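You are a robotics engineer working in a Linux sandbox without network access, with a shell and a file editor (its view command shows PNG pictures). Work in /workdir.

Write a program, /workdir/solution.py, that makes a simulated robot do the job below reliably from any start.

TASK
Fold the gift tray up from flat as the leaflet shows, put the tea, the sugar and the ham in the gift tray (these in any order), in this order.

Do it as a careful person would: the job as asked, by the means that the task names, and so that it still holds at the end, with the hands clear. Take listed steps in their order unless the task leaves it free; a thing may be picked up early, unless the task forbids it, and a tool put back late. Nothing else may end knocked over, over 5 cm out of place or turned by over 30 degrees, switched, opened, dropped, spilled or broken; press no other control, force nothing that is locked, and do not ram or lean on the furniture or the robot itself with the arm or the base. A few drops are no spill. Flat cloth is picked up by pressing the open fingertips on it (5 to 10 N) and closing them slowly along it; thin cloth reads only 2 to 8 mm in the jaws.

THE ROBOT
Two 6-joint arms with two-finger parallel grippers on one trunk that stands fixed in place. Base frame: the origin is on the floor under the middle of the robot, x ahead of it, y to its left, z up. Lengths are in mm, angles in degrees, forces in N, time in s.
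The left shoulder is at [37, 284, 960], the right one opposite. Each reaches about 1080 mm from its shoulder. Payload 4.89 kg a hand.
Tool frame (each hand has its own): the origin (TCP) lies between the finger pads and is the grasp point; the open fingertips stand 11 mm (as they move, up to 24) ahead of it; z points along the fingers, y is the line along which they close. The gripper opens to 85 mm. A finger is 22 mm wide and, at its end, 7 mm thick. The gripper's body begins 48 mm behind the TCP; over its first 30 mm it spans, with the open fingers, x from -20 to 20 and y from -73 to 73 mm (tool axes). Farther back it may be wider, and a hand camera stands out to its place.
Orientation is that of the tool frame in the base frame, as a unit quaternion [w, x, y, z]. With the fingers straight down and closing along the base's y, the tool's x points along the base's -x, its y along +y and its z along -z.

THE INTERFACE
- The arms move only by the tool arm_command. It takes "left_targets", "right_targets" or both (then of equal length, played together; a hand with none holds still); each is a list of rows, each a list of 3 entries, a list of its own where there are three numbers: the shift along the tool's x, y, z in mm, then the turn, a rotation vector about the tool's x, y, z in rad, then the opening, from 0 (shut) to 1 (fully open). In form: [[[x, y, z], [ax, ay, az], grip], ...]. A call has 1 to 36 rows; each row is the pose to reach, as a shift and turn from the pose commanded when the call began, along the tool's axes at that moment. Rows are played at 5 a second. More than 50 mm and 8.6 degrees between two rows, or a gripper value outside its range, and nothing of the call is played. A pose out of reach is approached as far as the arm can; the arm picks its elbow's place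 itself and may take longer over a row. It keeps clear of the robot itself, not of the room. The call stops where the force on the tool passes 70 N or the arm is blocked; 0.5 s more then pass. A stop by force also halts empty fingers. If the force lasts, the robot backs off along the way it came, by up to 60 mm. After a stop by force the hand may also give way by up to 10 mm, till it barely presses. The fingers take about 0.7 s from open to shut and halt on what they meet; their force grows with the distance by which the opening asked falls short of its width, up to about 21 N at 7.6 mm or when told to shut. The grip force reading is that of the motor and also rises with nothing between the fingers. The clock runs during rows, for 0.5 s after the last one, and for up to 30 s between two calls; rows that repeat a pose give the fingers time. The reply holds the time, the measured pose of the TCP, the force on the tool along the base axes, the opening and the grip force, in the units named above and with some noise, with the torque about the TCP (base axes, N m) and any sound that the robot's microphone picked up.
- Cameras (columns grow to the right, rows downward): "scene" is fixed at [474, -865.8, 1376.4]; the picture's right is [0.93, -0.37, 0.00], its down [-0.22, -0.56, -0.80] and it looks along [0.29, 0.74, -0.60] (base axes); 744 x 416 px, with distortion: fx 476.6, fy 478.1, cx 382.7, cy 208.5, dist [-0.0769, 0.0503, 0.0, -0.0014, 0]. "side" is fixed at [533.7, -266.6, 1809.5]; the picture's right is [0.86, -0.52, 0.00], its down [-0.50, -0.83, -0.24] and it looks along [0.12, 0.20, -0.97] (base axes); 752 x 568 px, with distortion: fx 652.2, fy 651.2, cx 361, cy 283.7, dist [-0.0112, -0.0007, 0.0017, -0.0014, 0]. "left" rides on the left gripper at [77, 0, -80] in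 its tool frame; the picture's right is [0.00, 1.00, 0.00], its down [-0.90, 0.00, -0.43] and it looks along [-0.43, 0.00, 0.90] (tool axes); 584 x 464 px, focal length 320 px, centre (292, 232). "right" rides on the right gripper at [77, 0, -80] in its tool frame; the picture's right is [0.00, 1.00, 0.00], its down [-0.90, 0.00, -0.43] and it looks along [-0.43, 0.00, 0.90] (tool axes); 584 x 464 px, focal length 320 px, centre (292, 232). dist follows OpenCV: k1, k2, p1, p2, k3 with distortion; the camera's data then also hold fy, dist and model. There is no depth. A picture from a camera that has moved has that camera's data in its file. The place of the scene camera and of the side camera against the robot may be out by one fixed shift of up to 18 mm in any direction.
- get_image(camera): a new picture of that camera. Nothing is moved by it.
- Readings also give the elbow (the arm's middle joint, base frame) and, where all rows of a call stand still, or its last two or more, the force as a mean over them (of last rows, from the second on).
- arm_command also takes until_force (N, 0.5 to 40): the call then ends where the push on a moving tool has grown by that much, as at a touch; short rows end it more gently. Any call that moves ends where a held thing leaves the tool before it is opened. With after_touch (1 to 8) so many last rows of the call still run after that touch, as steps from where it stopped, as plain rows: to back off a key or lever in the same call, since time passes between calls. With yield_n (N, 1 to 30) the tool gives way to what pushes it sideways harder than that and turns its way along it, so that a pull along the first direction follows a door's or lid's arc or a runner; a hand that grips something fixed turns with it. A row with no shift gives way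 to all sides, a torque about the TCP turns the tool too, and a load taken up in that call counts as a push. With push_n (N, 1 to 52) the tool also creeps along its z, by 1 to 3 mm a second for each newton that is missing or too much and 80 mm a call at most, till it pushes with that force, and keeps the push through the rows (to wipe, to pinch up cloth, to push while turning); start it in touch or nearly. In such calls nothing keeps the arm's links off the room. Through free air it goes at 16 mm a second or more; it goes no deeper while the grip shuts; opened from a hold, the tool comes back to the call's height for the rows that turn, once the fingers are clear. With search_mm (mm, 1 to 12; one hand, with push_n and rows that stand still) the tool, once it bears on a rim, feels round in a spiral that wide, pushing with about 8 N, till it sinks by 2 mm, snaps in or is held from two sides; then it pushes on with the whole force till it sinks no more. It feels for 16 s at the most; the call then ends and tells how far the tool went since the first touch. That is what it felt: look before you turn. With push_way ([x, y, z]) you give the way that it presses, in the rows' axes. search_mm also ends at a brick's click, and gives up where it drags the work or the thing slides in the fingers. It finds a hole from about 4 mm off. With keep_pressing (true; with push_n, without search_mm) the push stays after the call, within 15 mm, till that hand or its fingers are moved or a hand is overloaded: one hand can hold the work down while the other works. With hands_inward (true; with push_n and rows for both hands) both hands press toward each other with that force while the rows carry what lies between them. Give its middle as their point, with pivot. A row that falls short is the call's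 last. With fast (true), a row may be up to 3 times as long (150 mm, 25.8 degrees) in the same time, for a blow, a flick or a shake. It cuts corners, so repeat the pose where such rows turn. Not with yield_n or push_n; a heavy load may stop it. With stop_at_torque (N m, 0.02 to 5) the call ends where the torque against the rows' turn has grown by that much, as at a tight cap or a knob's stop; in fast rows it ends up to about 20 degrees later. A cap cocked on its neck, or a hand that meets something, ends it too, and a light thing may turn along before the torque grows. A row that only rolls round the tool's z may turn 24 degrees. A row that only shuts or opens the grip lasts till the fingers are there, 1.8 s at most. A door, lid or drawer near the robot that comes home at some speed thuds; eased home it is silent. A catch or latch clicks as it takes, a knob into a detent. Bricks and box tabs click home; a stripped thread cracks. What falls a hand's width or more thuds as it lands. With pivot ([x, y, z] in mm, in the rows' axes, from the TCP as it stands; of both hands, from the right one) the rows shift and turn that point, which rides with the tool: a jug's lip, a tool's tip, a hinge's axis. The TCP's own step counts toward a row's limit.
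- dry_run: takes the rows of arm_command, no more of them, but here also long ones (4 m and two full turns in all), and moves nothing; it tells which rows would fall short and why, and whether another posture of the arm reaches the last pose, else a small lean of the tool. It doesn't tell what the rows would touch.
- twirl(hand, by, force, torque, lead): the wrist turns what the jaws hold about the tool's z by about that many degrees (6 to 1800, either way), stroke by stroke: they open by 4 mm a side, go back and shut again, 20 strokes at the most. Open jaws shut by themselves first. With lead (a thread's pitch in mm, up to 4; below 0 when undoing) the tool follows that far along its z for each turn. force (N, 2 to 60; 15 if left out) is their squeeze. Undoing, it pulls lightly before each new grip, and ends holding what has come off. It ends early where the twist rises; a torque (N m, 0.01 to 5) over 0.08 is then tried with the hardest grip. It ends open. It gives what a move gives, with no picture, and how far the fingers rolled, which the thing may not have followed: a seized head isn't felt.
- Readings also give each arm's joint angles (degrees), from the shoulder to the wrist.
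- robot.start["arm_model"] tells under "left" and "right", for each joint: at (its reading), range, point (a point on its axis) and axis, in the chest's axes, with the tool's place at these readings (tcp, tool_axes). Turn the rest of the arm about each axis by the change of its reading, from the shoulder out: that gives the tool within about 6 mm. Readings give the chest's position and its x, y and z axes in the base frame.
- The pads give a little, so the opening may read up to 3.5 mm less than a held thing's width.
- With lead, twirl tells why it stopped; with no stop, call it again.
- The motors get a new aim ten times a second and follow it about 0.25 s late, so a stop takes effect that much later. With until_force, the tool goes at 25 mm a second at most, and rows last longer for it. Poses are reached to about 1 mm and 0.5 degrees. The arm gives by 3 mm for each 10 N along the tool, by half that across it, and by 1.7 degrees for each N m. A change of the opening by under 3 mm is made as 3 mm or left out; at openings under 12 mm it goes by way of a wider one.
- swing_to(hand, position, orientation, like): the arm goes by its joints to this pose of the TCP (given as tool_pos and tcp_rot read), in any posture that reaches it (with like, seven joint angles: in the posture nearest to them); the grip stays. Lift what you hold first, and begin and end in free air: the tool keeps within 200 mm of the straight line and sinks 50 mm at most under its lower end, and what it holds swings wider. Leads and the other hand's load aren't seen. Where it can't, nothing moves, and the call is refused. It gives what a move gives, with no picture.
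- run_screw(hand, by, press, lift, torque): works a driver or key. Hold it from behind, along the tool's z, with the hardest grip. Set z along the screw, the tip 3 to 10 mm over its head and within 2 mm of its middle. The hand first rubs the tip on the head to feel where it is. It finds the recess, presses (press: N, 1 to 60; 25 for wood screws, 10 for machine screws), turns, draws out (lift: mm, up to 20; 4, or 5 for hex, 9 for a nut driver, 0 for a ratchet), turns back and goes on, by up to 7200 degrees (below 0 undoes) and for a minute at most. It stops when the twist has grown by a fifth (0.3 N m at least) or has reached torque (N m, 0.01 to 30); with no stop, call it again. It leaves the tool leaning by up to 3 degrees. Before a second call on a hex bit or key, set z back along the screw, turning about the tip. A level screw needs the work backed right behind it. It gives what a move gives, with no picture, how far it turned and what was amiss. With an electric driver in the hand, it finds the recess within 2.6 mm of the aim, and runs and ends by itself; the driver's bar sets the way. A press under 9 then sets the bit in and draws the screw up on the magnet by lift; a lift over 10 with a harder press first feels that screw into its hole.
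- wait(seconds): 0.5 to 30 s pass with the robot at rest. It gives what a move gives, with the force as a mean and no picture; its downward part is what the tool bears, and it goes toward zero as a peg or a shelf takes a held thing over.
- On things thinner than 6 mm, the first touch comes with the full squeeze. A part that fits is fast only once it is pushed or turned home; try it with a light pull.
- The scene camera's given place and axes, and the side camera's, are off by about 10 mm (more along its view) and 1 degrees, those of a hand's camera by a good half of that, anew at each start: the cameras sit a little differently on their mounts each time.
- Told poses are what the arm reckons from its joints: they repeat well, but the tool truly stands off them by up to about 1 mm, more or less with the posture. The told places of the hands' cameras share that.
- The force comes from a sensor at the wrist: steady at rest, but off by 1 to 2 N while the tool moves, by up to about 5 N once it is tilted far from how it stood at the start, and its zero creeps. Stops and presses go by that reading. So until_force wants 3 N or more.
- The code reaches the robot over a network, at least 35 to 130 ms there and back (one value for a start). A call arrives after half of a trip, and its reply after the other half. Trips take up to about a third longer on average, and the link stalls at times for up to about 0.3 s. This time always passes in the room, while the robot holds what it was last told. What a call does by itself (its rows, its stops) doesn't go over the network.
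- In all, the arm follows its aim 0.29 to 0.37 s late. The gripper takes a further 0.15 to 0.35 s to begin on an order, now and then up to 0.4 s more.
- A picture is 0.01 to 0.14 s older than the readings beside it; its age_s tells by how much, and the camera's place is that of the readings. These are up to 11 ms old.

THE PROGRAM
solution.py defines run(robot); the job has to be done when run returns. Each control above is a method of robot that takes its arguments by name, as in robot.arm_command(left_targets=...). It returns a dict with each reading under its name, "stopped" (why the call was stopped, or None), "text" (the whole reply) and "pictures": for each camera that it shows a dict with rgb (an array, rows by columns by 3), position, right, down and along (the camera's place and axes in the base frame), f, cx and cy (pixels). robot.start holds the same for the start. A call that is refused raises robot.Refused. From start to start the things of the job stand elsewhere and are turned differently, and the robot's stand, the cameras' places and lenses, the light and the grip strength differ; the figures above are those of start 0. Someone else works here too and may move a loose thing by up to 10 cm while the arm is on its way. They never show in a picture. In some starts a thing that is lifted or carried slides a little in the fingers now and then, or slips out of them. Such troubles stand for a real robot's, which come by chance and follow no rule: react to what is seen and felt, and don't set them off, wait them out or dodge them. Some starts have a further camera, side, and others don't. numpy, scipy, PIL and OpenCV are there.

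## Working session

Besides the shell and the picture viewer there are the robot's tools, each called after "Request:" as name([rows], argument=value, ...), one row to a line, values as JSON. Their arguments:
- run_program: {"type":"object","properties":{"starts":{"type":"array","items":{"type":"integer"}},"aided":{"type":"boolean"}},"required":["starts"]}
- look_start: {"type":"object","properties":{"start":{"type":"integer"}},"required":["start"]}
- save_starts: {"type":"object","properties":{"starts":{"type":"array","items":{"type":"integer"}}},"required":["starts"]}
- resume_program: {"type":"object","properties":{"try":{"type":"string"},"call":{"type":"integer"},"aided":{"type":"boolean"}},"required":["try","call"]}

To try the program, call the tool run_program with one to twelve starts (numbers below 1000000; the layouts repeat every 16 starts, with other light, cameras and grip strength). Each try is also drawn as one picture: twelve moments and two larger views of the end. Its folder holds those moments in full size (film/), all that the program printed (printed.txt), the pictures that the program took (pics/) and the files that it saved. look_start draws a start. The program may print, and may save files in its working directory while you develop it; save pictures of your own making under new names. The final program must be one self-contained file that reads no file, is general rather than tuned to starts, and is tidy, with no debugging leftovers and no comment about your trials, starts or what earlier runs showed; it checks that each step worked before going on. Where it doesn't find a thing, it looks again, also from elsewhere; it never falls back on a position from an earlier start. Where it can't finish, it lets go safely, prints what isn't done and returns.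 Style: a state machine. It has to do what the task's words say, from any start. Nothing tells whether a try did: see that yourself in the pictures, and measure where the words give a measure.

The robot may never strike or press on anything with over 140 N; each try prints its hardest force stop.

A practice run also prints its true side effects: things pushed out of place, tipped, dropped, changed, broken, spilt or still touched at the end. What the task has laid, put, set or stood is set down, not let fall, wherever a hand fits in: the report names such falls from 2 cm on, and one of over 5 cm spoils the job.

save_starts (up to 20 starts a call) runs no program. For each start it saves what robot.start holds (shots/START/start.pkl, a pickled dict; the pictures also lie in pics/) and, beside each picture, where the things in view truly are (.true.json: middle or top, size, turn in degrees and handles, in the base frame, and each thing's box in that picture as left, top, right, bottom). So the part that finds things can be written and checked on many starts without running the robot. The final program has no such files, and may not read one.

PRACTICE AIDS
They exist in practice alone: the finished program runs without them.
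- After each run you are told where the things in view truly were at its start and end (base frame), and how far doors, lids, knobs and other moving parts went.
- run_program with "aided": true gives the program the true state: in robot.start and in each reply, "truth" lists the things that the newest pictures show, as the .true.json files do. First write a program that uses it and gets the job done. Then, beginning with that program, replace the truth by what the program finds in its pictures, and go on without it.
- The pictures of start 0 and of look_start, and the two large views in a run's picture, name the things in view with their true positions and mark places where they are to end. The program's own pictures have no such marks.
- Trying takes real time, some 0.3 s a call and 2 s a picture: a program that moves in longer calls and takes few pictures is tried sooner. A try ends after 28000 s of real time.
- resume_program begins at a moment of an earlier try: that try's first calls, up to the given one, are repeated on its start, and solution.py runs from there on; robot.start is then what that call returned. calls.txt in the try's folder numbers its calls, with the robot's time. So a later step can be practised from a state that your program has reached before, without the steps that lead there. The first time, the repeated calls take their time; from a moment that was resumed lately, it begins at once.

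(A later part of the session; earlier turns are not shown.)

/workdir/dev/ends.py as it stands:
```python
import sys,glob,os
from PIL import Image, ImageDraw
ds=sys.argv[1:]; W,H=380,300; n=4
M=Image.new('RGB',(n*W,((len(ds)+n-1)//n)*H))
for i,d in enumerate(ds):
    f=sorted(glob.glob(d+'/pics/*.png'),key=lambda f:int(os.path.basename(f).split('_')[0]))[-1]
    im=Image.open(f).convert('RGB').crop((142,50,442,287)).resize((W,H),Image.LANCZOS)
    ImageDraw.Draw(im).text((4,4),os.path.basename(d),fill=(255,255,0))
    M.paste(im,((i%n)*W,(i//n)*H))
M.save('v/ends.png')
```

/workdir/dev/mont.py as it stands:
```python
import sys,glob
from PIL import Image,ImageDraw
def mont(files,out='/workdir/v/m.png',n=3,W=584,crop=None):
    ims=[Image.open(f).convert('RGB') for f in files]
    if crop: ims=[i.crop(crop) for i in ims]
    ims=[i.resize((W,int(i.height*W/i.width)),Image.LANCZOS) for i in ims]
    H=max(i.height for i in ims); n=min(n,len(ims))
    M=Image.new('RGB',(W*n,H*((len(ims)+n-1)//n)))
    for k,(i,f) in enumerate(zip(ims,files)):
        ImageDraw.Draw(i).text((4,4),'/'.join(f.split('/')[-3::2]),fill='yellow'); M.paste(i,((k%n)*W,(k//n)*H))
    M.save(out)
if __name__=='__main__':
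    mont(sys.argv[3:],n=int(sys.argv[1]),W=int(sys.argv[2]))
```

Request:
run_program(starts=[779032,33612,491454,558987,686905,884381,837012,991430])

```text
start 779032: the program ran to its end; ended at 778 s after 371 calls; force stops 0; side effects: none; picture: runs/061_start779032/film.png
truly, at the start (base frame, mm): gift tray middle [822.0, -199.0, 741.0], turned -102.0 degrees; tea middle [793.0, 188.0, 750.0], turned -97.0 degrees; gift tray inside top [826.0, -200.0, 743.0], turned -102.0 degrees; sugar middle [651.0, -233.0, 750.0], turned -93.0 degrees; ham middle [623.0, -343.0, 751.0], turned 31.0 degrees; gift tray right front ear middle [703.0, -311.0, 741.0], turned to 0.0 degrees (shut 90.0, open 0.0); gift tray right inner wall middle [780.0, -392.0, 741.0], turned to 0.0 degrees (shut 90.0, open 0.0); gift tray right wall top middle [787.0, -362.0, 741.0], turned to 0.0 degrees (shut 90.0, open 0.0); gift tray right outer wall middle [793.0, -332.0, 741.0], turned to 0.0 degrees (shut 90.0, open 0.0); gift tray right back ear middle [884.0, -350.0, 741.0], turned to 0.0 degrees (shut 90.0, open 0.0); gift tray front wall middle [730.0, -179.0, 741.0], turned to 0.0 degrees (shut 90.0, open 0.0); gift tray left front ear middle [760.0, -48.0, 741.0], turned to 0.0 degrees (shut 90.0, open 0.0)
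truly, at the end (base frame, mm): gift tray middle [698.0, 30.0, 741.0], turned 90.0 degrees; tea middle [699.0, 69.0, 753.0], turned -178.0 degrees; gift tray inside top [694.0, 30.0, 743.0], turned 90.0 degrees; sugar middle [728.0, -3.0, 753.0], turned -91.0 degrees; ham middle [672.0, -5.0, 754.0], turned 45.0 degrees; gift tray left wall top middle [697.0, -76.0, 796.0], turned to 94.0 degrees (shut 90.0, open 0.0); gift tray right wall top middle [699.0, 135.0, 796.0], turned to 94.8 degrees (shut 90.0, open 0.0); gift tray right back ear middle [662.0, 135.0, 768.0], turned to 89.6 degrees (shut 90.0, open 0.0); gift tray left back ear middle [660.0, -75.0, 768.0], turned to 89.6 degrees (shut 90.0, open 0.0); gift tray right outer wall middle [699.0, 138.0, 769.0], turned to 89.5 degrees (shut 90.0, open 0.0); gift tray left outer wall middle [697.0, -79.0, 769.0], turned to 89.5 degrees (shut 90.0, open 0.0); gift tray right inner wall middle [699.0, 131.0, 769.0], turned to 84.4 degrees (shut 90.0, open 0.0); gift tray left inner wall middle [697.0, -72.0, 769.0], turned to 85.2 degrees (shut 90.0, open 0.0); gift tray left front ear middle [734.0, -76.0, 768.0], turned to 89.6 degrees (shut 90.0, open 0.0); gift tray right front ear middle [736.0, 134.0, 768.0], turned to 89.6 degrees (shut 90.0, open 0.0); gift tray back wall middle [631.0, 30.0, 769.0], turned to 89.5 degrees (shut 90.0, open 0.0)
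truly, parts that move: gift tray right front ear turns from 90 (shut) to 0 (open) degrees: 0 at the start, -64.7 to 153.9 on the way, 89.6 at the end; gift tray right inner wall turns from 90 (shut) to 0 (open) degrees: 0 at the start, 0 to 99.6 on the way, 84.4 at the end; gift tray right wall top turns from 90 (shut) to 0 (open) degrees: 0 at the start, 0 to 99.2 on the way, 94.8 at the end; gift tray right outer wall turns from 90 (shut) to 0 (open) degrees: 0 at the start, 0 to 90.5 on the way, 89.5 at the end; gift tray right back ear turns from 90 (shut) to 0 (open) degrees: 0 at the start, -54.3 to 153.6 on the way, 89.6 at the end; gift tray front wall turns from 90 (shut) to 0 (open) degrees: 0 at the start, 0 to 156.6 on the way, 89.6 at the end; gift tray left front ear turns from 90 (shut) to 0 (open) degrees: 0 at the start, -64.7 to 152.6 on the way, 89.6 at the end; gift tray back wall turns from 90 (shut) to 0 (open) degrees: 0 at the start, 0 to 153.5 on the way, 89.5 at the end
The gift tray is folded, and the tea, the sugar and the ham are in it.

start 33612: the program ran to its end; ended at 734 s after 332 calls; force stops 0; side effects: none; picture: runs/061_start33612/film.png
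truly, at the start (base frame, mm): gift tray middle [563.0, 30.0, 741.0], turned 131.0 degrees; tea middle [655.0, 265.0, 750.0], turned -101.0 degrees; gift tray inside top [560.0, 27.0, 743.0], turned 131.0 degrees; sugar middle [641.0, -466.0, 750.0], turned 131.0 degrees; ham middle [546.0, -451.0, 751.0], turned 121.0 degrees; gift tray front wall middle [634.0, 92.0, 741.0], turned to 0.0 degrees (shut 90.0, open 0.0); gift tray right front ear middle [545.0, 193.0, 741.0], turned to 0.0 degrees (shut 90.0, open 0.0); gift tray left front ear middle [721.0, -11.0, 741.0], turned to 0.0 degrees (shut 90.0, open 0.0); gift tray right outer wall middle [474.0, 133.0, 741.0], turned to 0.0 degrees (shut 90.0, open 0.0); gift tray right wall top middle [454.0, 156.0, 741.0], turned to 0.0 degrees (shut 90.0, open 0.0); gift tray left outer wall middle [652.0, -73.0, 741.0], turned to 0.0 degrees (shut 90.0, open 0.0); gift tray right inner wall middle [434.0, 179.0, 741.0], turned to 0.0 degrees (shut 90.0, open 0.0); gift tray back wall middle [492.0, -32.0, 741.0], turned to 0.0 degrees (shut 90.0, open 0.0); gift tray left wall top middle [672.0, -96.0, 741.0], turned to 0.0 degrees (shut 90.0, open 0.0); gift tray left inner wall middle [692.0, -119.0, 741.0], turned to 0.0 degrees (shut 90.0, open 0.0); gift tray left back ear middle [581.0, -132.0, 741.0], turned to 0.0 degrees (shut 90.0, open 0.0)
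truly, at the end (base frame, mm): gift tray middle [545.0, 2.0, 741.0], turned -91.0 degrees; tea middle [545.0, 41.0, 753.0], turned -179.0 degrees; gift tray inside top [549.0, 2.0, 743.0], turned -91.0 degrees; sugar middle [576.0, -32.0, 753.0], turned 89.0 degrees; ham middle [517.0, -34.0, 754.0], turned 121.0 degrees; gift tray right wall top middle [544.0, -104.0, 796.0], turned to 92.9 degrees (shut 90.0, open 0.0); gift tray left wall top middle [546.0, 107.0, 796.0], turned to 94.2 degrees (shut 90.0, open 0.0); gift tray right outer wall middle [544.0, -107.0, 769.0], turned to 89.5 degrees (shut 90.0, open 0.0); gift tray right front ear middle [508.0, -103.0, 768.0], turned to 89.6 degrees (shut 90.0, open 0.0); gift tray left front ear middle [510.0, 107.0, 768.0], turned to 89.6 degrees (shut 90.0, open 0.0); gift tray left outer wall middle [547.0, 110.0, 769.0], turned to 89.5 degrees (shut 90.0, open 0.0); gift tray right inner wall middle [545.0, -100.0, 769.0], turned to 86.3 degrees (shut 90.0, open 0.0); gift tray left inner wall middle [546.0, 103.0, 769.0], turned to 85.1 degrees (shut 90.0, open 0.0); gift tray right back ear middle [581.0, -104.0, 768.0], turned to 89.6 degrees (shut 90.0, open 0.0); gift tray left back ear middle [583.0, 106.0, 768.0], turned to 89.6 degrees (shut 90.0, open 0.0); gift tray front wall middle [479.0, 2.0, 769.0], turned to 89.9 degrees (shut 90.0, open 0.0)
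truly, parts that move: gift tray front wall turns from 90 (shut) to 0 (open) degrees: 0 at the start, 0 to 153.4 on the way, 89.9 at the end; gift tray right front ear turns from 90 (shut) to 0 (open) degrees: 0 at the start, -54 to 152.7 on the way, 89.6 at the end; gift tray left front ear turns from 90 (shut) to 0 (open) degrees: 0 at the start, -54 to 153.2 on the way, 89.6 at the end; gift tray right outer wall turns from 90 (shut) to 0 (open) degrees: 0 at the start, 0 to 90.5 on the way, 89.5 at the end; gift tray right wall top turns from 90 (shut) to 0 (open) degrees: 0 at the start, 0 to 99.4 on the way, 92.9 at the end; gift tray left outer wall turns from 90 (shut) to 0 (open) degrees: 0 at the start, 0 to 90.5 on the way, 89.5 at the end; gift tray right inner wall turns from 90 (shut) to 0 (open) degrees: 0 at the start, 0 to 106.1 on the way, 86.3 at the end; gift tray back wall turns from 90 (shut) to 0 (open) degrees: 0 at the start, 0 to 153.7 on the way, 89.7 at the end
The gift tray is folded, and the tea, the sugar and the ham are in it.

start 491454: the program ran to its end; ended at 731 s after 331 calls; force stops 0; side effects: none; picture: runs/061_start491454/film.png
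truly, at the start (base frame, mm): gift tray middle [760.0, 13.0, 741.0], turned 76.0 degrees; tea middle [910.0, 304.0, 750.0], turned 172.0 degrees; gift tray inside top [757.0, 14.0, 743.0], turned 76.0 degrees; sugar middle [772.0, -351.0, 750.0], turned 23.0 degrees; ham middle [673.0, -245.0, 751.0], turned 40.0 degrees; gift tray left inner wall middle [712.0, -178.0, 741.0], turned to 0.0 degrees (shut 90.0, open 0.0); gift tray left wall top middle [720.0, -149.0, 741.0], turned to 0.0 degrees (shut 90.0, open 0.0); gift tray right back ear middle [703.0, 166.0, 741.0], turned to 0.0 degrees (shut 90.0, open 0.0); gift tray left outer wall middle [727.0, -119.0, 741.0], turned to 0.0 degrees (shut 90.0, open 0.0); gift tray left back ear middle [638.0, -95.0, 741.0], turned to 0.0 degrees (shut 90.0, open 0.0); gift tray back wall middle [669.0, 36.0, 741.0], turned to 0.0 degrees (shut 90.0, open 0.0); gift tray left front ear middle [818.0, -140.0, 741.0], turned to 0.0 degrees (shut 90.0, open 0.0); gift tray right outer wall middle [794.0, 145.0, 741.0], turned to 0.0 degrees (shut 90.0, open 0.0); gift tray right wall top middle [801.0, 175.0, 741.0], turned to 0.0 degrees (shut 90.0, open 0.0); gift tray right inner wall middle [809.0, 204.0, 741.0], turned to 0.0 degrees (shut 90.0, open 0.0)
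truly, at the end (base frame, mm): gift tray middle [744.0, 29.0, 741.0], turned -91.0 degrees; tea middle [744.0, 67.0, 753.0], turned 179.0 degrees; gift tray inside top [748.0, 29.0, 743.0], turned -91.0 degrees; sugar middle [774.0, -5.0, 753.0], turned 89.0 degrees; ham middle [717.0, -7.0, 754.0], turned 39.0 degrees; gift tray right wall top middle [743.0, -76.0, 796.0], turned to 94.1 degrees (shut 90.0, open 0.0); gift tray left wall top middle [745.0, 134.0, 796.0], turned to 93.8 degrees (shut 90.0, open 0.0); gift tray right front ear middle [706.0, -76.0, 768.0], turned to 89.6 degrees (shut 90.0, open 0.0); gift tray left front ear middle [708.0, 134.0, 768.0], turned to 89.6 degrees (shut 90.0, open 0.0); gift tray right outer wall middle [743.0, -80.0, 769.0], turned to 89.5 degrees (shut 90.0, open 0.0); gift tray left outer wall middle [745.0, 137.0, 769.0], turned to 89.5 degrees (shut 90.0, open 0.0); gift tray right inner wall middle [743.0, -72.0, 769.0], turned to 85.2 degrees (shut 90.0, open 0.0); gift tray left inner wall middle [745.0, 130.0, 769.0], turned to 85.4 degrees (shut 90.0, open 0.0); gift tray right back ear middle [780.0, -76.0, 768.0], turned to 89.6 degrees (shut 90.0, open 0.0); gift tray left back ear middle [782.0, 134.0, 768.0], turned to 89.6 degrees (shut 90.0, open 0.0); gift tray front wall middle [677.0, 30.0, 769.0], turned to 89.9 degrees (shut 90.0, open 0.0)
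truly, parts that move: gift tray left inner wall turns from 90 (shut) to 0 (open) degrees: 0 at the start, 0 to 108 on the way, 85.4 at the end; gift tray left wall top turns from 90 (shut) to 0 (open) degrees: 0 at the start, 0 to 98.6 on the way, 93.8 at the end; gift tray right back ear turns from 90 (shut) to 0 (open) degrees: 0 at the start, -65.5 to 153.7 on the way, 89.6 at the end; gift tray left outer wall turns from 90 (shut) to 0 (open) degrees: 0 at the start, 0 to 90.5 on the way, 89.5 at the end; gift tray left back ear turns from 90 (shut) to 0 (open) degrees: 0 at the start, -65.5 to 150.8 on the way, 89.6 at the end; gift tray back wall turns from 90 (shut) to 0 (open) degrees: 0 at the start, 0 to 156.9 on the way, 89.7 at the end; gift tray left front ear turns from 90 (shut) to 0 (open) degrees: 0 at the start, -63.7 to 156.5 on the way, 89.6 at the end; gift tray right outer wall turns from 90 (shut) to 0 (open) degrees: 0 at the start, 0 to 90.5 on the way, 89.5 at the end
The gift tray is folded, and the tea, the sugar and the ham are in it.

start 558987: the program ran to its end; ended at 712 s after 336 calls; force stops 0; side effects: none; picture: runs/061_start558987/film.png
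truly, at the start (base frame, mm): gift tray middle [664.0, -70.0, 741.0], turned -65.0 degrees; tea middle [844.0, 173.0, 750.0], turned 137.0 degrees; gift tray inside top [667.0, -69.0, 743.0], turned -65.0 degrees; sugar middle [712.0, -446.0, 750.0], turned -30.0 degrees; ham middle [795.0, -383.0, 751.0], turned -87.0 degrees; gift tray left back ear middle [692.0, 91.0, 741.0], turned to 0.0 degrees (shut 90.0, open 0.0); gift tray left inner wall middle [581.0, 109.0, 741.0], turned to 0.0 degrees (shut 90.0, open 0.0); gift tray left wall top middle [594.0, 81.0, 741.0], turned to 0.0 degrees (shut 90.0, open 0.0); gift tray left outer wall middle [607.0, 53.0, 741.0], turned to 0.0 degrees (shut 90.0, open 0.0); gift tray left front ear middle [523.0, 13.0, 741.0], turned to 0.0 degrees (shut 90.0, open 0.0); gift tray back wall middle [749.0, -31.0, 741.0], turned to 0.0 degrees (shut 90.0, open 0.0); gift tray right front ear middle [636.0, -231.0, 741.0], turned to 0.0 degrees (shut 90.0, open 0.0); gift tray front wall middle [578.0, -110.0, 741.0], turned to 0.0 degrees (shut 90.0, open 0.0); gift tray right inner wall middle [746.0, -249.0, 741.0], turned to 0.0 degrees (shut 90.0, open 0.0); gift tray right wall top middle [733.0, -222.0, 741.0], turned to 0.0 degrees (shut 90.0, open 0.0); gift tray right back ear middle [804.0, -154.0, 741.0], turned to 0.0 degrees (shut 90.0, open 0.0)
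truly, at the end (base frame, mm): gift tray middle [644.0, -19.0, 741.0], turned 90.0 degrees; tea middle [642.0, 19.0, 753.0], turned -179.0 degrees; gift tray inside top [640.0, -19.0, 743.0], turned 90.0 degrees; sugar middle [672.0, -52.0, 753.0], turned -90.0 degrees; ham middle [620.0, -55.0, 754.0], turned -87.0 degrees; gift tray right wall top middle [643.0, 86.0, 796.0], turned to 93.5 degrees (shut 90.0, open 0.0); gift tray right back ear middle [606.0, 86.0, 768.0], turned to 89.6 degrees (shut 90.0, open 0.0); gift tray left wall top middle [644.0, -124.0, 796.0], turned to 93.5 degrees (shut 90.0, open 0.0); gift tray left back ear middle [607.0, -124.0, 768.0], turned to 89.6 degrees (shut 90.0, open 0.0); gift tray right outer wall middle [643.0, 89.0, 769.0], turned to 89.5 degrees (shut 90.0, open 0.0); gift tray left outer wall middle [644.0, -128.0, 769.0], turned to 89.5 degrees (shut 90.0, open 0.0); gift tray right inner wall middle [643.0, 82.0, 769.0], turned to 85.8 degrees (shut 90.0, open 0.0); gift tray left inner wall middle [644.0, -120.0, 769.0], turned to 85.7 degrees (shut 90.0, open 0.0); gift tray right front ear middle [680.0, 86.0, 768.0], turned to 89.6 degrees (shut 90.0, open 0.0); gift tray left front ear middle [681.0, -124.0, 768.0], turned to 89.6 degrees (shut 90.0, open 0.0); gift tray back wall middle [577.0, -19.0, 769.0], turned to 89.4 degrees (shut 90.0, open 0.0)
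truly, parts that move: gift tray left back ear turns from 90 (shut) to 0 (open) degrees: 0 at the start, -59.3 to 151.7 on the way, 89.6 at the end; gift tray left inner wall turns from 90 (shut) to 0 (open) degrees: 0 at the start, 0 to 100.3 on the way, 85.7 at the end; gift tray left wall top turns from 90 (shut) to 0 (open) degrees: 0 at the start, 0 to 99.6 on the way, 93.5 at the end; gift tray left outer wall turns from 90 (shut) to 0 (open) degrees: 0 at the start, 0 to 90.5 on the way, 89.5 at the end; gift tray left front ear turns from 90 (shut) to 0 (open) degrees: 0 at the start, -67.1 to 155.3 on the way, 89.6 at the end; gift tray back wall turns from 90 (shut) to 0 (open) degrees: 0 at the start, 0 to 155 on the way, 89.4 at the end; gift tray right front ear turns from 90 (shut) to 0 (open) degrees: 0 at the start, -67.1 to 149.7 on the way, 89.6 at the end; gift tray front wall turns from 90 (shut) to 0 (open) degrees: 0 at the start, 0 to 157.4 on the way, 89.8 at the end
The gift tray is folded, and the tea, the sugar and the ham are in it.

start 686905: the program ran to its end; ended at 810 s after 361 calls; force stops 0; side effects: none; picture: runs/061_start686905/film.png
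truly, at the start (base frame, mm): gift tray middle [739.0, 50.0, 741.0], turned -50.0 degrees; tea middle [860.0, 376.0, 750.0], turned -16.0 degrees; gift tray inside top [742.0, 52.0, 743.0], turned -50.0 degrees; sugar middle [714.0, -182.0, 750.0], turned -87.0 degrees; ham middle [811.0, -196.0, 751.0], turned -54.0 degrees; gift tray left inner wall middle [611.0, 200.0, 741.0], turned to 0.0 degrees (shut 90.0, open 0.0); gift tray left wall top middle [631.0, 177.0, 741.0], turned to 0.0 degrees (shut 90.0, open 0.0); gift tray left outer wall middle [651.0, 153.0, 741.0], turned to 0.0 degrees (shut 90.0, open 0.0); gift tray left back ear middle [723.0, 212.0, 741.0], turned to 0.0 degrees (shut 90.0, open 0.0); gift tray left front ear middle [581.0, 92.0, 741.0], turned to 0.0 degrees (shut 90.0, open 0.0); gift tray back wall middle [811.0, 111.0, 741.0], turned to 0.0 degrees (shut 90.0, open 0.0); gift tray right front ear middle [756.0, -113.0, 741.0], turned to 0.0 degrees (shut 90.0, open 0.0); gift tray front wall middle [668.0, -11.0, 741.0], turned to 0.0 degrees (shut 90.0, open 0.0)
truly, at the end (base frame, mm): gift tray middle [696.0, 60.0, 741.0], turned 90.0 degrees; tea middle [696.0, 99.0, 753.0], turned 2.0 degrees; gift tray inside top [692.0, 60.0, 743.0], turned 90.0 degrees; sugar middle [728.0, 27.0, 753.0], turned -90.0 degrees; ham middle [672.0, 26.0, 754.0], turned -54.0 degrees; gift tray left wall top middle [696.0, -46.0, 796.0], turned to 92.7 degrees (shut 90.0, open 0.0); gift tray right wall top middle [697.0, 165.0, 796.0], turned to 94.6 degrees (shut 90.0, open 0.0); gift tray right back ear middle [660.0, 165.0, 768.0], turned to 89.6 degrees (shut 90.0, open 0.0); gift tray left back ear middle [659.0, -45.0, 768.0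], turned to 89.6 degrees (shut 90.0, open 0.0); gift tray left outer wall middle [696.0, -49.0, 769.0], turned to 89.5 degrees (shut 90.0, open 0.0); gift tray right outer wall middle [697.0, 168.0, 769.0], turned to 89.5 degrees (shut 90.0, open 0.0); gift tray left inner wall middle [696.0, -42.0, 769.0], turned to 86.5 degrees (shut 90.0, open 0.0); gift tray right inner wall middle [697.0, 161.0, 769.0], turned to 84.6 degrees (shut 90.0, open 0.0); gift tray left front ear middle [733.0, -46.0, 768.0], turned to 89.6 degrees (shut 90.0, open 0.0); gift tray right front ear middle [734.0, 165.0, 768.0], turned to 89.6 degrees (shut 90.0, open 0.0); gift tray back wall middle [630.0, 60.0, 769.0], turned to 89.8 degrees (shut 90.0, open 0.0)
truly, parts that move: gift tray left inner wall turns from 90 (shut) to 0 (open) degrees: 0 at the start, 0 to 100 on the way, 86.5 at the end; gift tray left wall top turns from 90 (shut) to 0 (open) degrees: 0 at the start, 0 to 99.1 on the way, 92.7 at the end; gift tray left outer wall turns from 90 (shut) to 0 (open) degrees: 0 at the start, 0 to 90.5 on the way, 89.5 at the end; gift tray left back ear turns from 90 (shut) to 0 (open) degrees: 0 at the start, -53.8 to 153.2 on the way, 89.6 at the end; gift tray left front ear turns from 90 (shut) to 0 (open) degrees: 0 at the start, -52.4 to 152 on the way, 89.6 at the end; gift tray back wall turns from 90 (shut) to 0 (open) degrees: 0 at the start, 0 to 153.3 on the way, 89.8 at the end; gift tray right front ear turns from 90 (shut) to 0 (open) degrees: 0 at the start, -52.4 to 148.6 on the way, 89.6 at the end; gift tray front wall turns from 90 (shut) to 0 (open) degrees: 0 at the start, 0 to 152.9 on the way, 89.5 at the end
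Setback at the step 'pack': the sugar isn't held
The gift tray is folded, and the tea, the sugar and the ham are in it.

start 884381: the program ran to its end; ended at 850 s after 380 calls; force stops 1, the hardest at 70 N; side effects: none; picture: runs/061_start884381/film.png
truly, at the start (base frame, mm): gift tray middle [763.0, -107.0, 741.0], turned -2.0 degrees; tea middle [686.0, 231.0, 750.0], turned -102.0 degrees; gift tray inside top [763.0, -103.0, 743.0], turned -2.0 degrees; sugar middle [795.0, -382.0, 750.0], turned -120.0 degrees; ham middle [647.0, -437.0, 751.0], turned 20.0 degrees; gift tray left back ear middle [632.0, -9.0, 741.0], turned to 0.0 degrees (shut 90.0, open 0.0); gift tray left inner wall middle [566.0, -99.0, 741.0], turned to 0.0 degrees (shut 90.0, open 0.0); gift tray left front ear middle [625.0, -194.0, 741.0], turned to 0.0 degrees (shut 90.0, open 0.0); gift tray left wall top middle [596.0, -100.0, 741.0], turned to 0.0 degrees (shut 90.0, open 0.0); gift tray left outer wall middle [627.0, -102.0, 741.0], turned to 0.0 degrees (shut 90.0, open 0.0); gift tray back wall middle [767.0, -13.0, 741.0], turned to 0.0 degrees (shut 90.0, open 0.0); gift tray front wall middle [759.0, -201.0, 741.0], turned to 0.0 degrees (shut 90.0, open 0.0)
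truly, at the end (base frame, mm): gift tray middle [644.0, -58.0, 741.0], turned 90.0 degrees; tea middle [647.0, -20.0, 753.0], turned -179.0 degrees; gift tray inside top [640.0, -58.0, 743.0], turned 90.0 degrees; sugar middle [677.0, -92.0, 753.0], turned -90.0 degrees; ham middle [618.0, -96.0, 754.0], turned 20.0 degrees; gift tray right wall top middle [643.0, 47.0, 796.0], turned to 94.3 degrees (shut 90.0, open 0.0); gift tray left wall top middle [644.0, -164.0, 796.0], turned to 94.5 degrees (shut 90.0, open 0.0); gift tray left back ear middle [607.0, -164.0, 768.0], turned to 89.6 degrees (shut 90.0, open 0.0); gift tray right back ear middle [606.0, 46.0, 768.0], turned to 89.6 degrees (shut 90.0, open 0.0); gift tray right outer wall middle [643.0, 50.0, 769.0], turned to 89.5 degrees (shut 90.0, open 0.0); gift tray left outer wall middle [644.0, -167.0, 769.0], turned to 89.5 degrees (shut 90.0, open 0.0); gift tray right inner wall middle [643.0, 43.0, 769.0], turned to 84.9 degrees (shut 90.0, open 0.0); gift tray left inner wall middle [644.0, -160.0, 769.0], turned to 84.8 degrees (shut 90.0, open 0.0); gift tray right front ear middle [680.0, 47.0, 768.0], turned to 89.6 degrees (shut 90.0, open 0.0); gift tray left front ear middle [681.0, -163.0, 768.0], turned to 89.6 degrees (shut 90.0, open 0.0); gift tray back wall middle [577.0, -59.0, 769.0], turned to 89.8 degrees (shut 90.0, open 0.0)
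truly, parts that move: gift tray left back ear turns from 90 (shut) to 0 (open) degrees: 0 at the start, -55.4 to 151.5 on the way, 89.6 at the end; gift tray left inner wall turns from 90 (shut) to 0 (open) degrees: 0 at the start, 0 to 105.3 on the way, 84.8 at the end; gift tray left front ear turns from 90 (shut) to 0 (open) degrees: 0 at the start, -55.8 to 154.1 on the way, 89.6 at the end; gift tray left wall top turns from 90 (shut) to 0 (open) degrees: 0 at the start, 0 to 99.1 on the way, 94.5 at the end; gift tray left outer wall turns from 90 (shut) to 0 (open) degrees: 0 at the start, 0 to 90.5 on the way, 89.5 at the end; gift tray back wall turns from 90 (shut) to 0 (open) degrees: 0 at the start, 0 to 153.8 on the way, 89.8 at the end; gift tray front wall turns from 90 (shut) to 0 (open) degrees: 0 at the start, 0 to 153.9 on the way, 89.7 at the end; gift tray right front ear turns from 90 (shut) to 0 (open) degrees: 0 at the start, -55.8 to 148.2 on the way, 89.6 at the end
Setback at the step 'roll': stopped in row 26 (left hand): the force on the tool passed its limit at 70 N (the readings are from after the stop); the commanded pose is now the measured one
The gift tray is folded, and the tea, the sugar and the ham are in it.

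start 837012: the program ran to its end; ended at 763 s after 355 calls; force stops 0; side effects: none; picture: runs/061_start837012/film.png
truly, at the start (base frame, mm): gift tray middle [665.0, -2.0, 741.0], turned 91.0 degrees; tea middle [719.0, 278.0, 750.0], turned -90.0 degrees; gift tray inside top [661.0, -2.0, 743.0], turned 91.0 degrees; sugar middle [486.0, -193.0, 750.0], turned 22.0 degrees; ham middle [564.0, -348.0, 751.0], turned -120.0 degrees; gift tray right inner wall middle [662.0, 195.0, 741.0], turned to 0.0 degrees (shut 90.0, open 0.0); gift tray right back ear middle [570.0, 131.0, 741.0], turned to 0.0 degrees (shut 90.0, open 0.0); gift tray right wall top middle [663.0, 165.0, 741.0], turned to 0.0 degrees (shut 90.0, open 0.0); gift tray right outer wall middle [663.0, 134.0, 741.0], turned to 0.0 degrees (shut 90.0, open 0.0); gift tray right front ear middle [756.0, 134.0, 741.0], turned to 0.0 degrees (shut 90.0, open 0.0); gift tray back wall middle [570.0, -3.0, 741.0], turned to 0.0 degrees (shut 90.0, open 0.0); gift tray left back ear middle [574.0, -138.0, 741.0], turned to 0.0 degrees (shut 90.0, open 0.0); gift tray left inner wall middle [667.0, -199.0, 741.0], turned to 0.0 degrees (shut 90.0, open 0.0); gift tray left wall top middle [667.0, -169.0, 741.0], turned to 0.0 degrees (shut 90.0, open 0.0); gift tray front wall middle [759.0, -1.0, 741.0], turned to 0.0 degrees (shut 90.0, open 0.0); gift tray left outer wall middle [666.0, -138.0, 741.0], turned to 0.0 degrees (shut 90.0, open 0.0)
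truly, at the end (base frame, mm): gift tray middle [546.0, 0.0, 741.0], turned -90.0 degrees; tea middle [544.0, 39.0, 753.0], turned 3.0 degrees; gift tray inside top [550.0, 0.0, 743.0], turned -90.0 degrees; sugar middle [577.0, -32.0, 753.0], turned 91.0 degrees; ham middle [518.0, -36.0, 754.0], turned -121.0 degrees; gift tray right wall top middle [546.0, -106.0, 796.0], turned to 94.5 degrees (shut 90.0, open 0.0); gift tray left wall top middle [545.0, 105.0, 796.0], turned to 94.6 degrees (shut 90.0, open 0.0); gift tray right outer wall middle [546.0, -109.0, 769.0], turned to 89.5 degrees (shut 90.0, open 0.0); gift tray right front ear middle [509.0, -106.0, 768.0], turned to 89.6 degrees (shut 90.0, open 0.0); gift tray left outer wall middle [545.0, 108.0, 769.0], turned to 89.5 degrees (shut 90.0, open 0.0); gift tray left front ear middle [508.0, 105.0, 768.0], turned to 89.6 degrees (shut 90.0, open 0.0); gift tray right inner wall middle [546.0, -102.0, 769.0], turned to 84.7 degrees (shut 90.0, open 0.0); gift tray left inner wall middle [545.0, 101.0, 769.0], turned to 84.7 degrees (shut 90.0, open 0.0); gift tray right back ear middle [583.0, -105.0, 768.0], turned to 89.6 degrees (shut 90.0, open 0.0); gift tray left back ear middle [582.0, 105.0, 768.0], turned to 89.6 degrees (shut 90.0, open 0.0); gift tray front wall middle [479.0, -1.0, 769.0], turned to 89.7 degrees (shut 90.0, open 0.0)
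truly, parts that move: gift tray right inner wall turns from 90 (shut) to 0 (open) degrees: 0 at the start, 0 to 100 on the way, 84.7 at the end; gift tray right back ear turns from 90 (shut) to 0 (open) degrees: 0 at the start, -58.9 to 153.2 on the way, 89.6 at the end; gift tray right wall top turns from 90 (shut) to 0 (open) degrees: 0 at the start, 0 to 98.9 on the way, 94.5 at the end; gift tray right outer wall turns from 90 (shut) to 0 (open) degrees: 0 at the start, 0 to 90.5 on the way, 89.5 at the end; gift tray right front ear turns from 90 (shut) to 0 (open) degrees: 0 at the start, -61.9 to 152.5 on the way, 89.6 at the end; gift tray back wall turns from 90 (shut) to 0 (open) degrees: 0 at the start, 0 to 154.8 on the way, 89.4 at the end; gift tray left back ear turns from 90 (shut) to 0 (open) degrees: 0 at the start, -58.9 to 149.9 on the way, 89.6 at the end; gift tray left inner wall turns from 90 (shut) to 0 (open) degrees: 0 at the start, 0 to 100.4 on the way, 84.7 at the end
The gift tray is folded, and the tea, the sugar and the ham are in it.

start 991430: the program ran to its end; ended at 796 s after 366 calls; force stops 0; side effects: none; picture: runs/061_start991430/film.png
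truly, at the start (base frame, mm): gift tray middle [827.0, -89.0, 741.0], turned -108.0 degrees; tea middle [711.0, 207.0, 750.0], turned -121.0 degrees; gift tray inside top [830.0, -91.0, 743.0], turned -108.0 degrees; sugar middle [819.0, -440.0, 750.0], turned 140.0 degrees; ham middle [951.0, -384.0, 751.0], turned -62.0 degrees; gift tray left front ear middle [780.0, 67.0, 741.0], turned to 0.0 degrees (shut 90.0, open 0.0); gift tray front wall middle [737.0, -60.0, 741.0], turned to 0.0 degrees (shut 90.0, open 0.0); gift tray left outer wall middle [868.0, 40.0, 741.0], turned to 0.0 degrees (shut 90.0, open 0.0); gift tray left wall top middle [878.0, 70.0, 741.0], turned to 0.0 degrees (shut 90.0, open 0.0); gift tray left inner wall middle [887.0, 98.0, 741.0], turned to 0.0 degrees (shut 90.0, open 0.0); gift tray right inner wall middle [766.0, -277.0, 741.0], turned to 0.0 degrees (shut 90.0, open 0.0); gift tray right wall top middle [775.0, -248.0, 741.0], turned to 0.0 degrees (shut 90.0, open 0.0); gift tray right front ear middle [697.0, -189.0, 741.0], turned to 0.0 degrees (shut 90.0, open 0.0); gift tray right outer wall middle [785.0, -219.0, 741.0], turned to 0.0 degrees (shut 90.0, open 0.0); gift tray left back ear middle [956.0, 10.0, 741.0], turned to 0.0 degrees (shut 90.0, open 0.0); gift tray back wall middle [916.0, -118.0, 741.0], turned to 0.0 degrees (shut 90.0, open 0.0)
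truly, at the end (base frame, mm): gift tray middle [697.0, 0.0, 741.0], turned 90.0 degrees; tea middle [701.0, 39.0, 753.0], turned -179.0 degrees; gift tray inside top [693.0, 0.0, 743.0], turned 90.0 degrees; sugar middle [728.0, -32.0, 753.0], turned 90.0 degrees; ham middle [670.0, -36.0, 754.0], turned -61.0 degrees; gift tray right wall top middle [697.0, 105.0, 796.0], turned to 94.6 degrees (shut 90.0, open 0.0); gift tray left wall top middle [697.0, -105.0, 796.0], turned to 94.0 degrees (shut 90.0, open 0.0); gift tray right back ear middle [660.0, 105.0, 768.0], turned to 89.6 degrees (shut 90.0, open 0.0); gift tray left back ear middle [660.0, -105.0, 768.0], turned to 89.6 degrees (shut 90.0, open 0.0); gift tray right outer wall middle [697.0, 109.0, 769.0], turned to 89.5 degrees (shut 90.0, open 0.0); gift tray left outer wall middle [697.0, -108.0, 769.0], turned to 89.5 degrees (shut 90.0, open 0.0); gift tray right inner wall middle [697.0, 102.0, 769.0], turned to 84.6 degrees (shut 90.0, open 0.0); gift tray left inner wall middle [697.0, -101.0, 769.0], turned to 85.2 degrees (shut 90.0, open 0.0); gift tray right front ear middle [734.0, 105.0, 768.0], turned to 89.6 degrees (shut 90.0, open 0.0); gift tray left front ear middle [734.0, -105.0, 768.0], turned to 89.6 degrees (shut 90.0, open 0.0); gift tray back wall middle [630.0, 0.0, 769.0], turned to 89.7 degrees (shut 90.0, open 0.0)
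truly, parts that move: gift tray left front ear turns from 90 (shut) to 0 (open) degrees: 0 at the start, -58 to 152.7 on the way, 89.6 at the end; gift tray front wall turns from 90 (shut) to 0 (open) degrees: 0 at the start, 0 to 154.6 on the way, 89.8 at the end; gift tray left outer wall turns from 90 (shut) to 0 (open) degrees: 0 at the start, 0 to 90.5 on the way, 89.5 at the end; gift tray left wall top turns from 90 (shut) to 0 (open) degrees: 0 at the start, 0 to 99.1 on the way, 94 at the end; gift tray left inner wall turns from 90 (shut) to 0 (open) degrees: 0 at the start, 0 to 99.9 on the way, 85.2 at the end; gift tray right inner wall turns from 90 (shut) to 0 (open) degrees: 0 at the start, 0 to 100 on the way, 84.6 at the end; gift tray right wall top turns from 90 (shut) to 0 (open) degrees: 0 at the start, 0 to 99 on the way, 94.6 at the end; gift tray right front ear turns from 90 (shut) to 0 (open) degrees: 0 at the start, -58 to 152.9 on the way, 89.6 at the end
The gift tray is folded, and the tea, the sugar and the ham are in it.
```

```bash
cd /workdir; python3 dev/ends.py runs/059_* runs/061_*; ls runs/061_start686905/pics/*.png | tail -24 | xargs -n1 basename | tr '\n' ' '; python3 dev/mont.py 5 330 $(ls runs/061_start686905/pics/*.png | tail -11 | head -10)
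```

```text
247_left.png 255_left.png 261_right.png 272_left.png 280_left.png 287_left.png 309_left.png 315_right.png 336_left.png 338_left.png 340_left.png 348_left.png 354_left.png 358_right.png 360_right.png 368_right.png 375_left.png 378_right.png 380_right.png 392_left.png 395_right.png 397_right.png 404_right.png 411_left.png 
```

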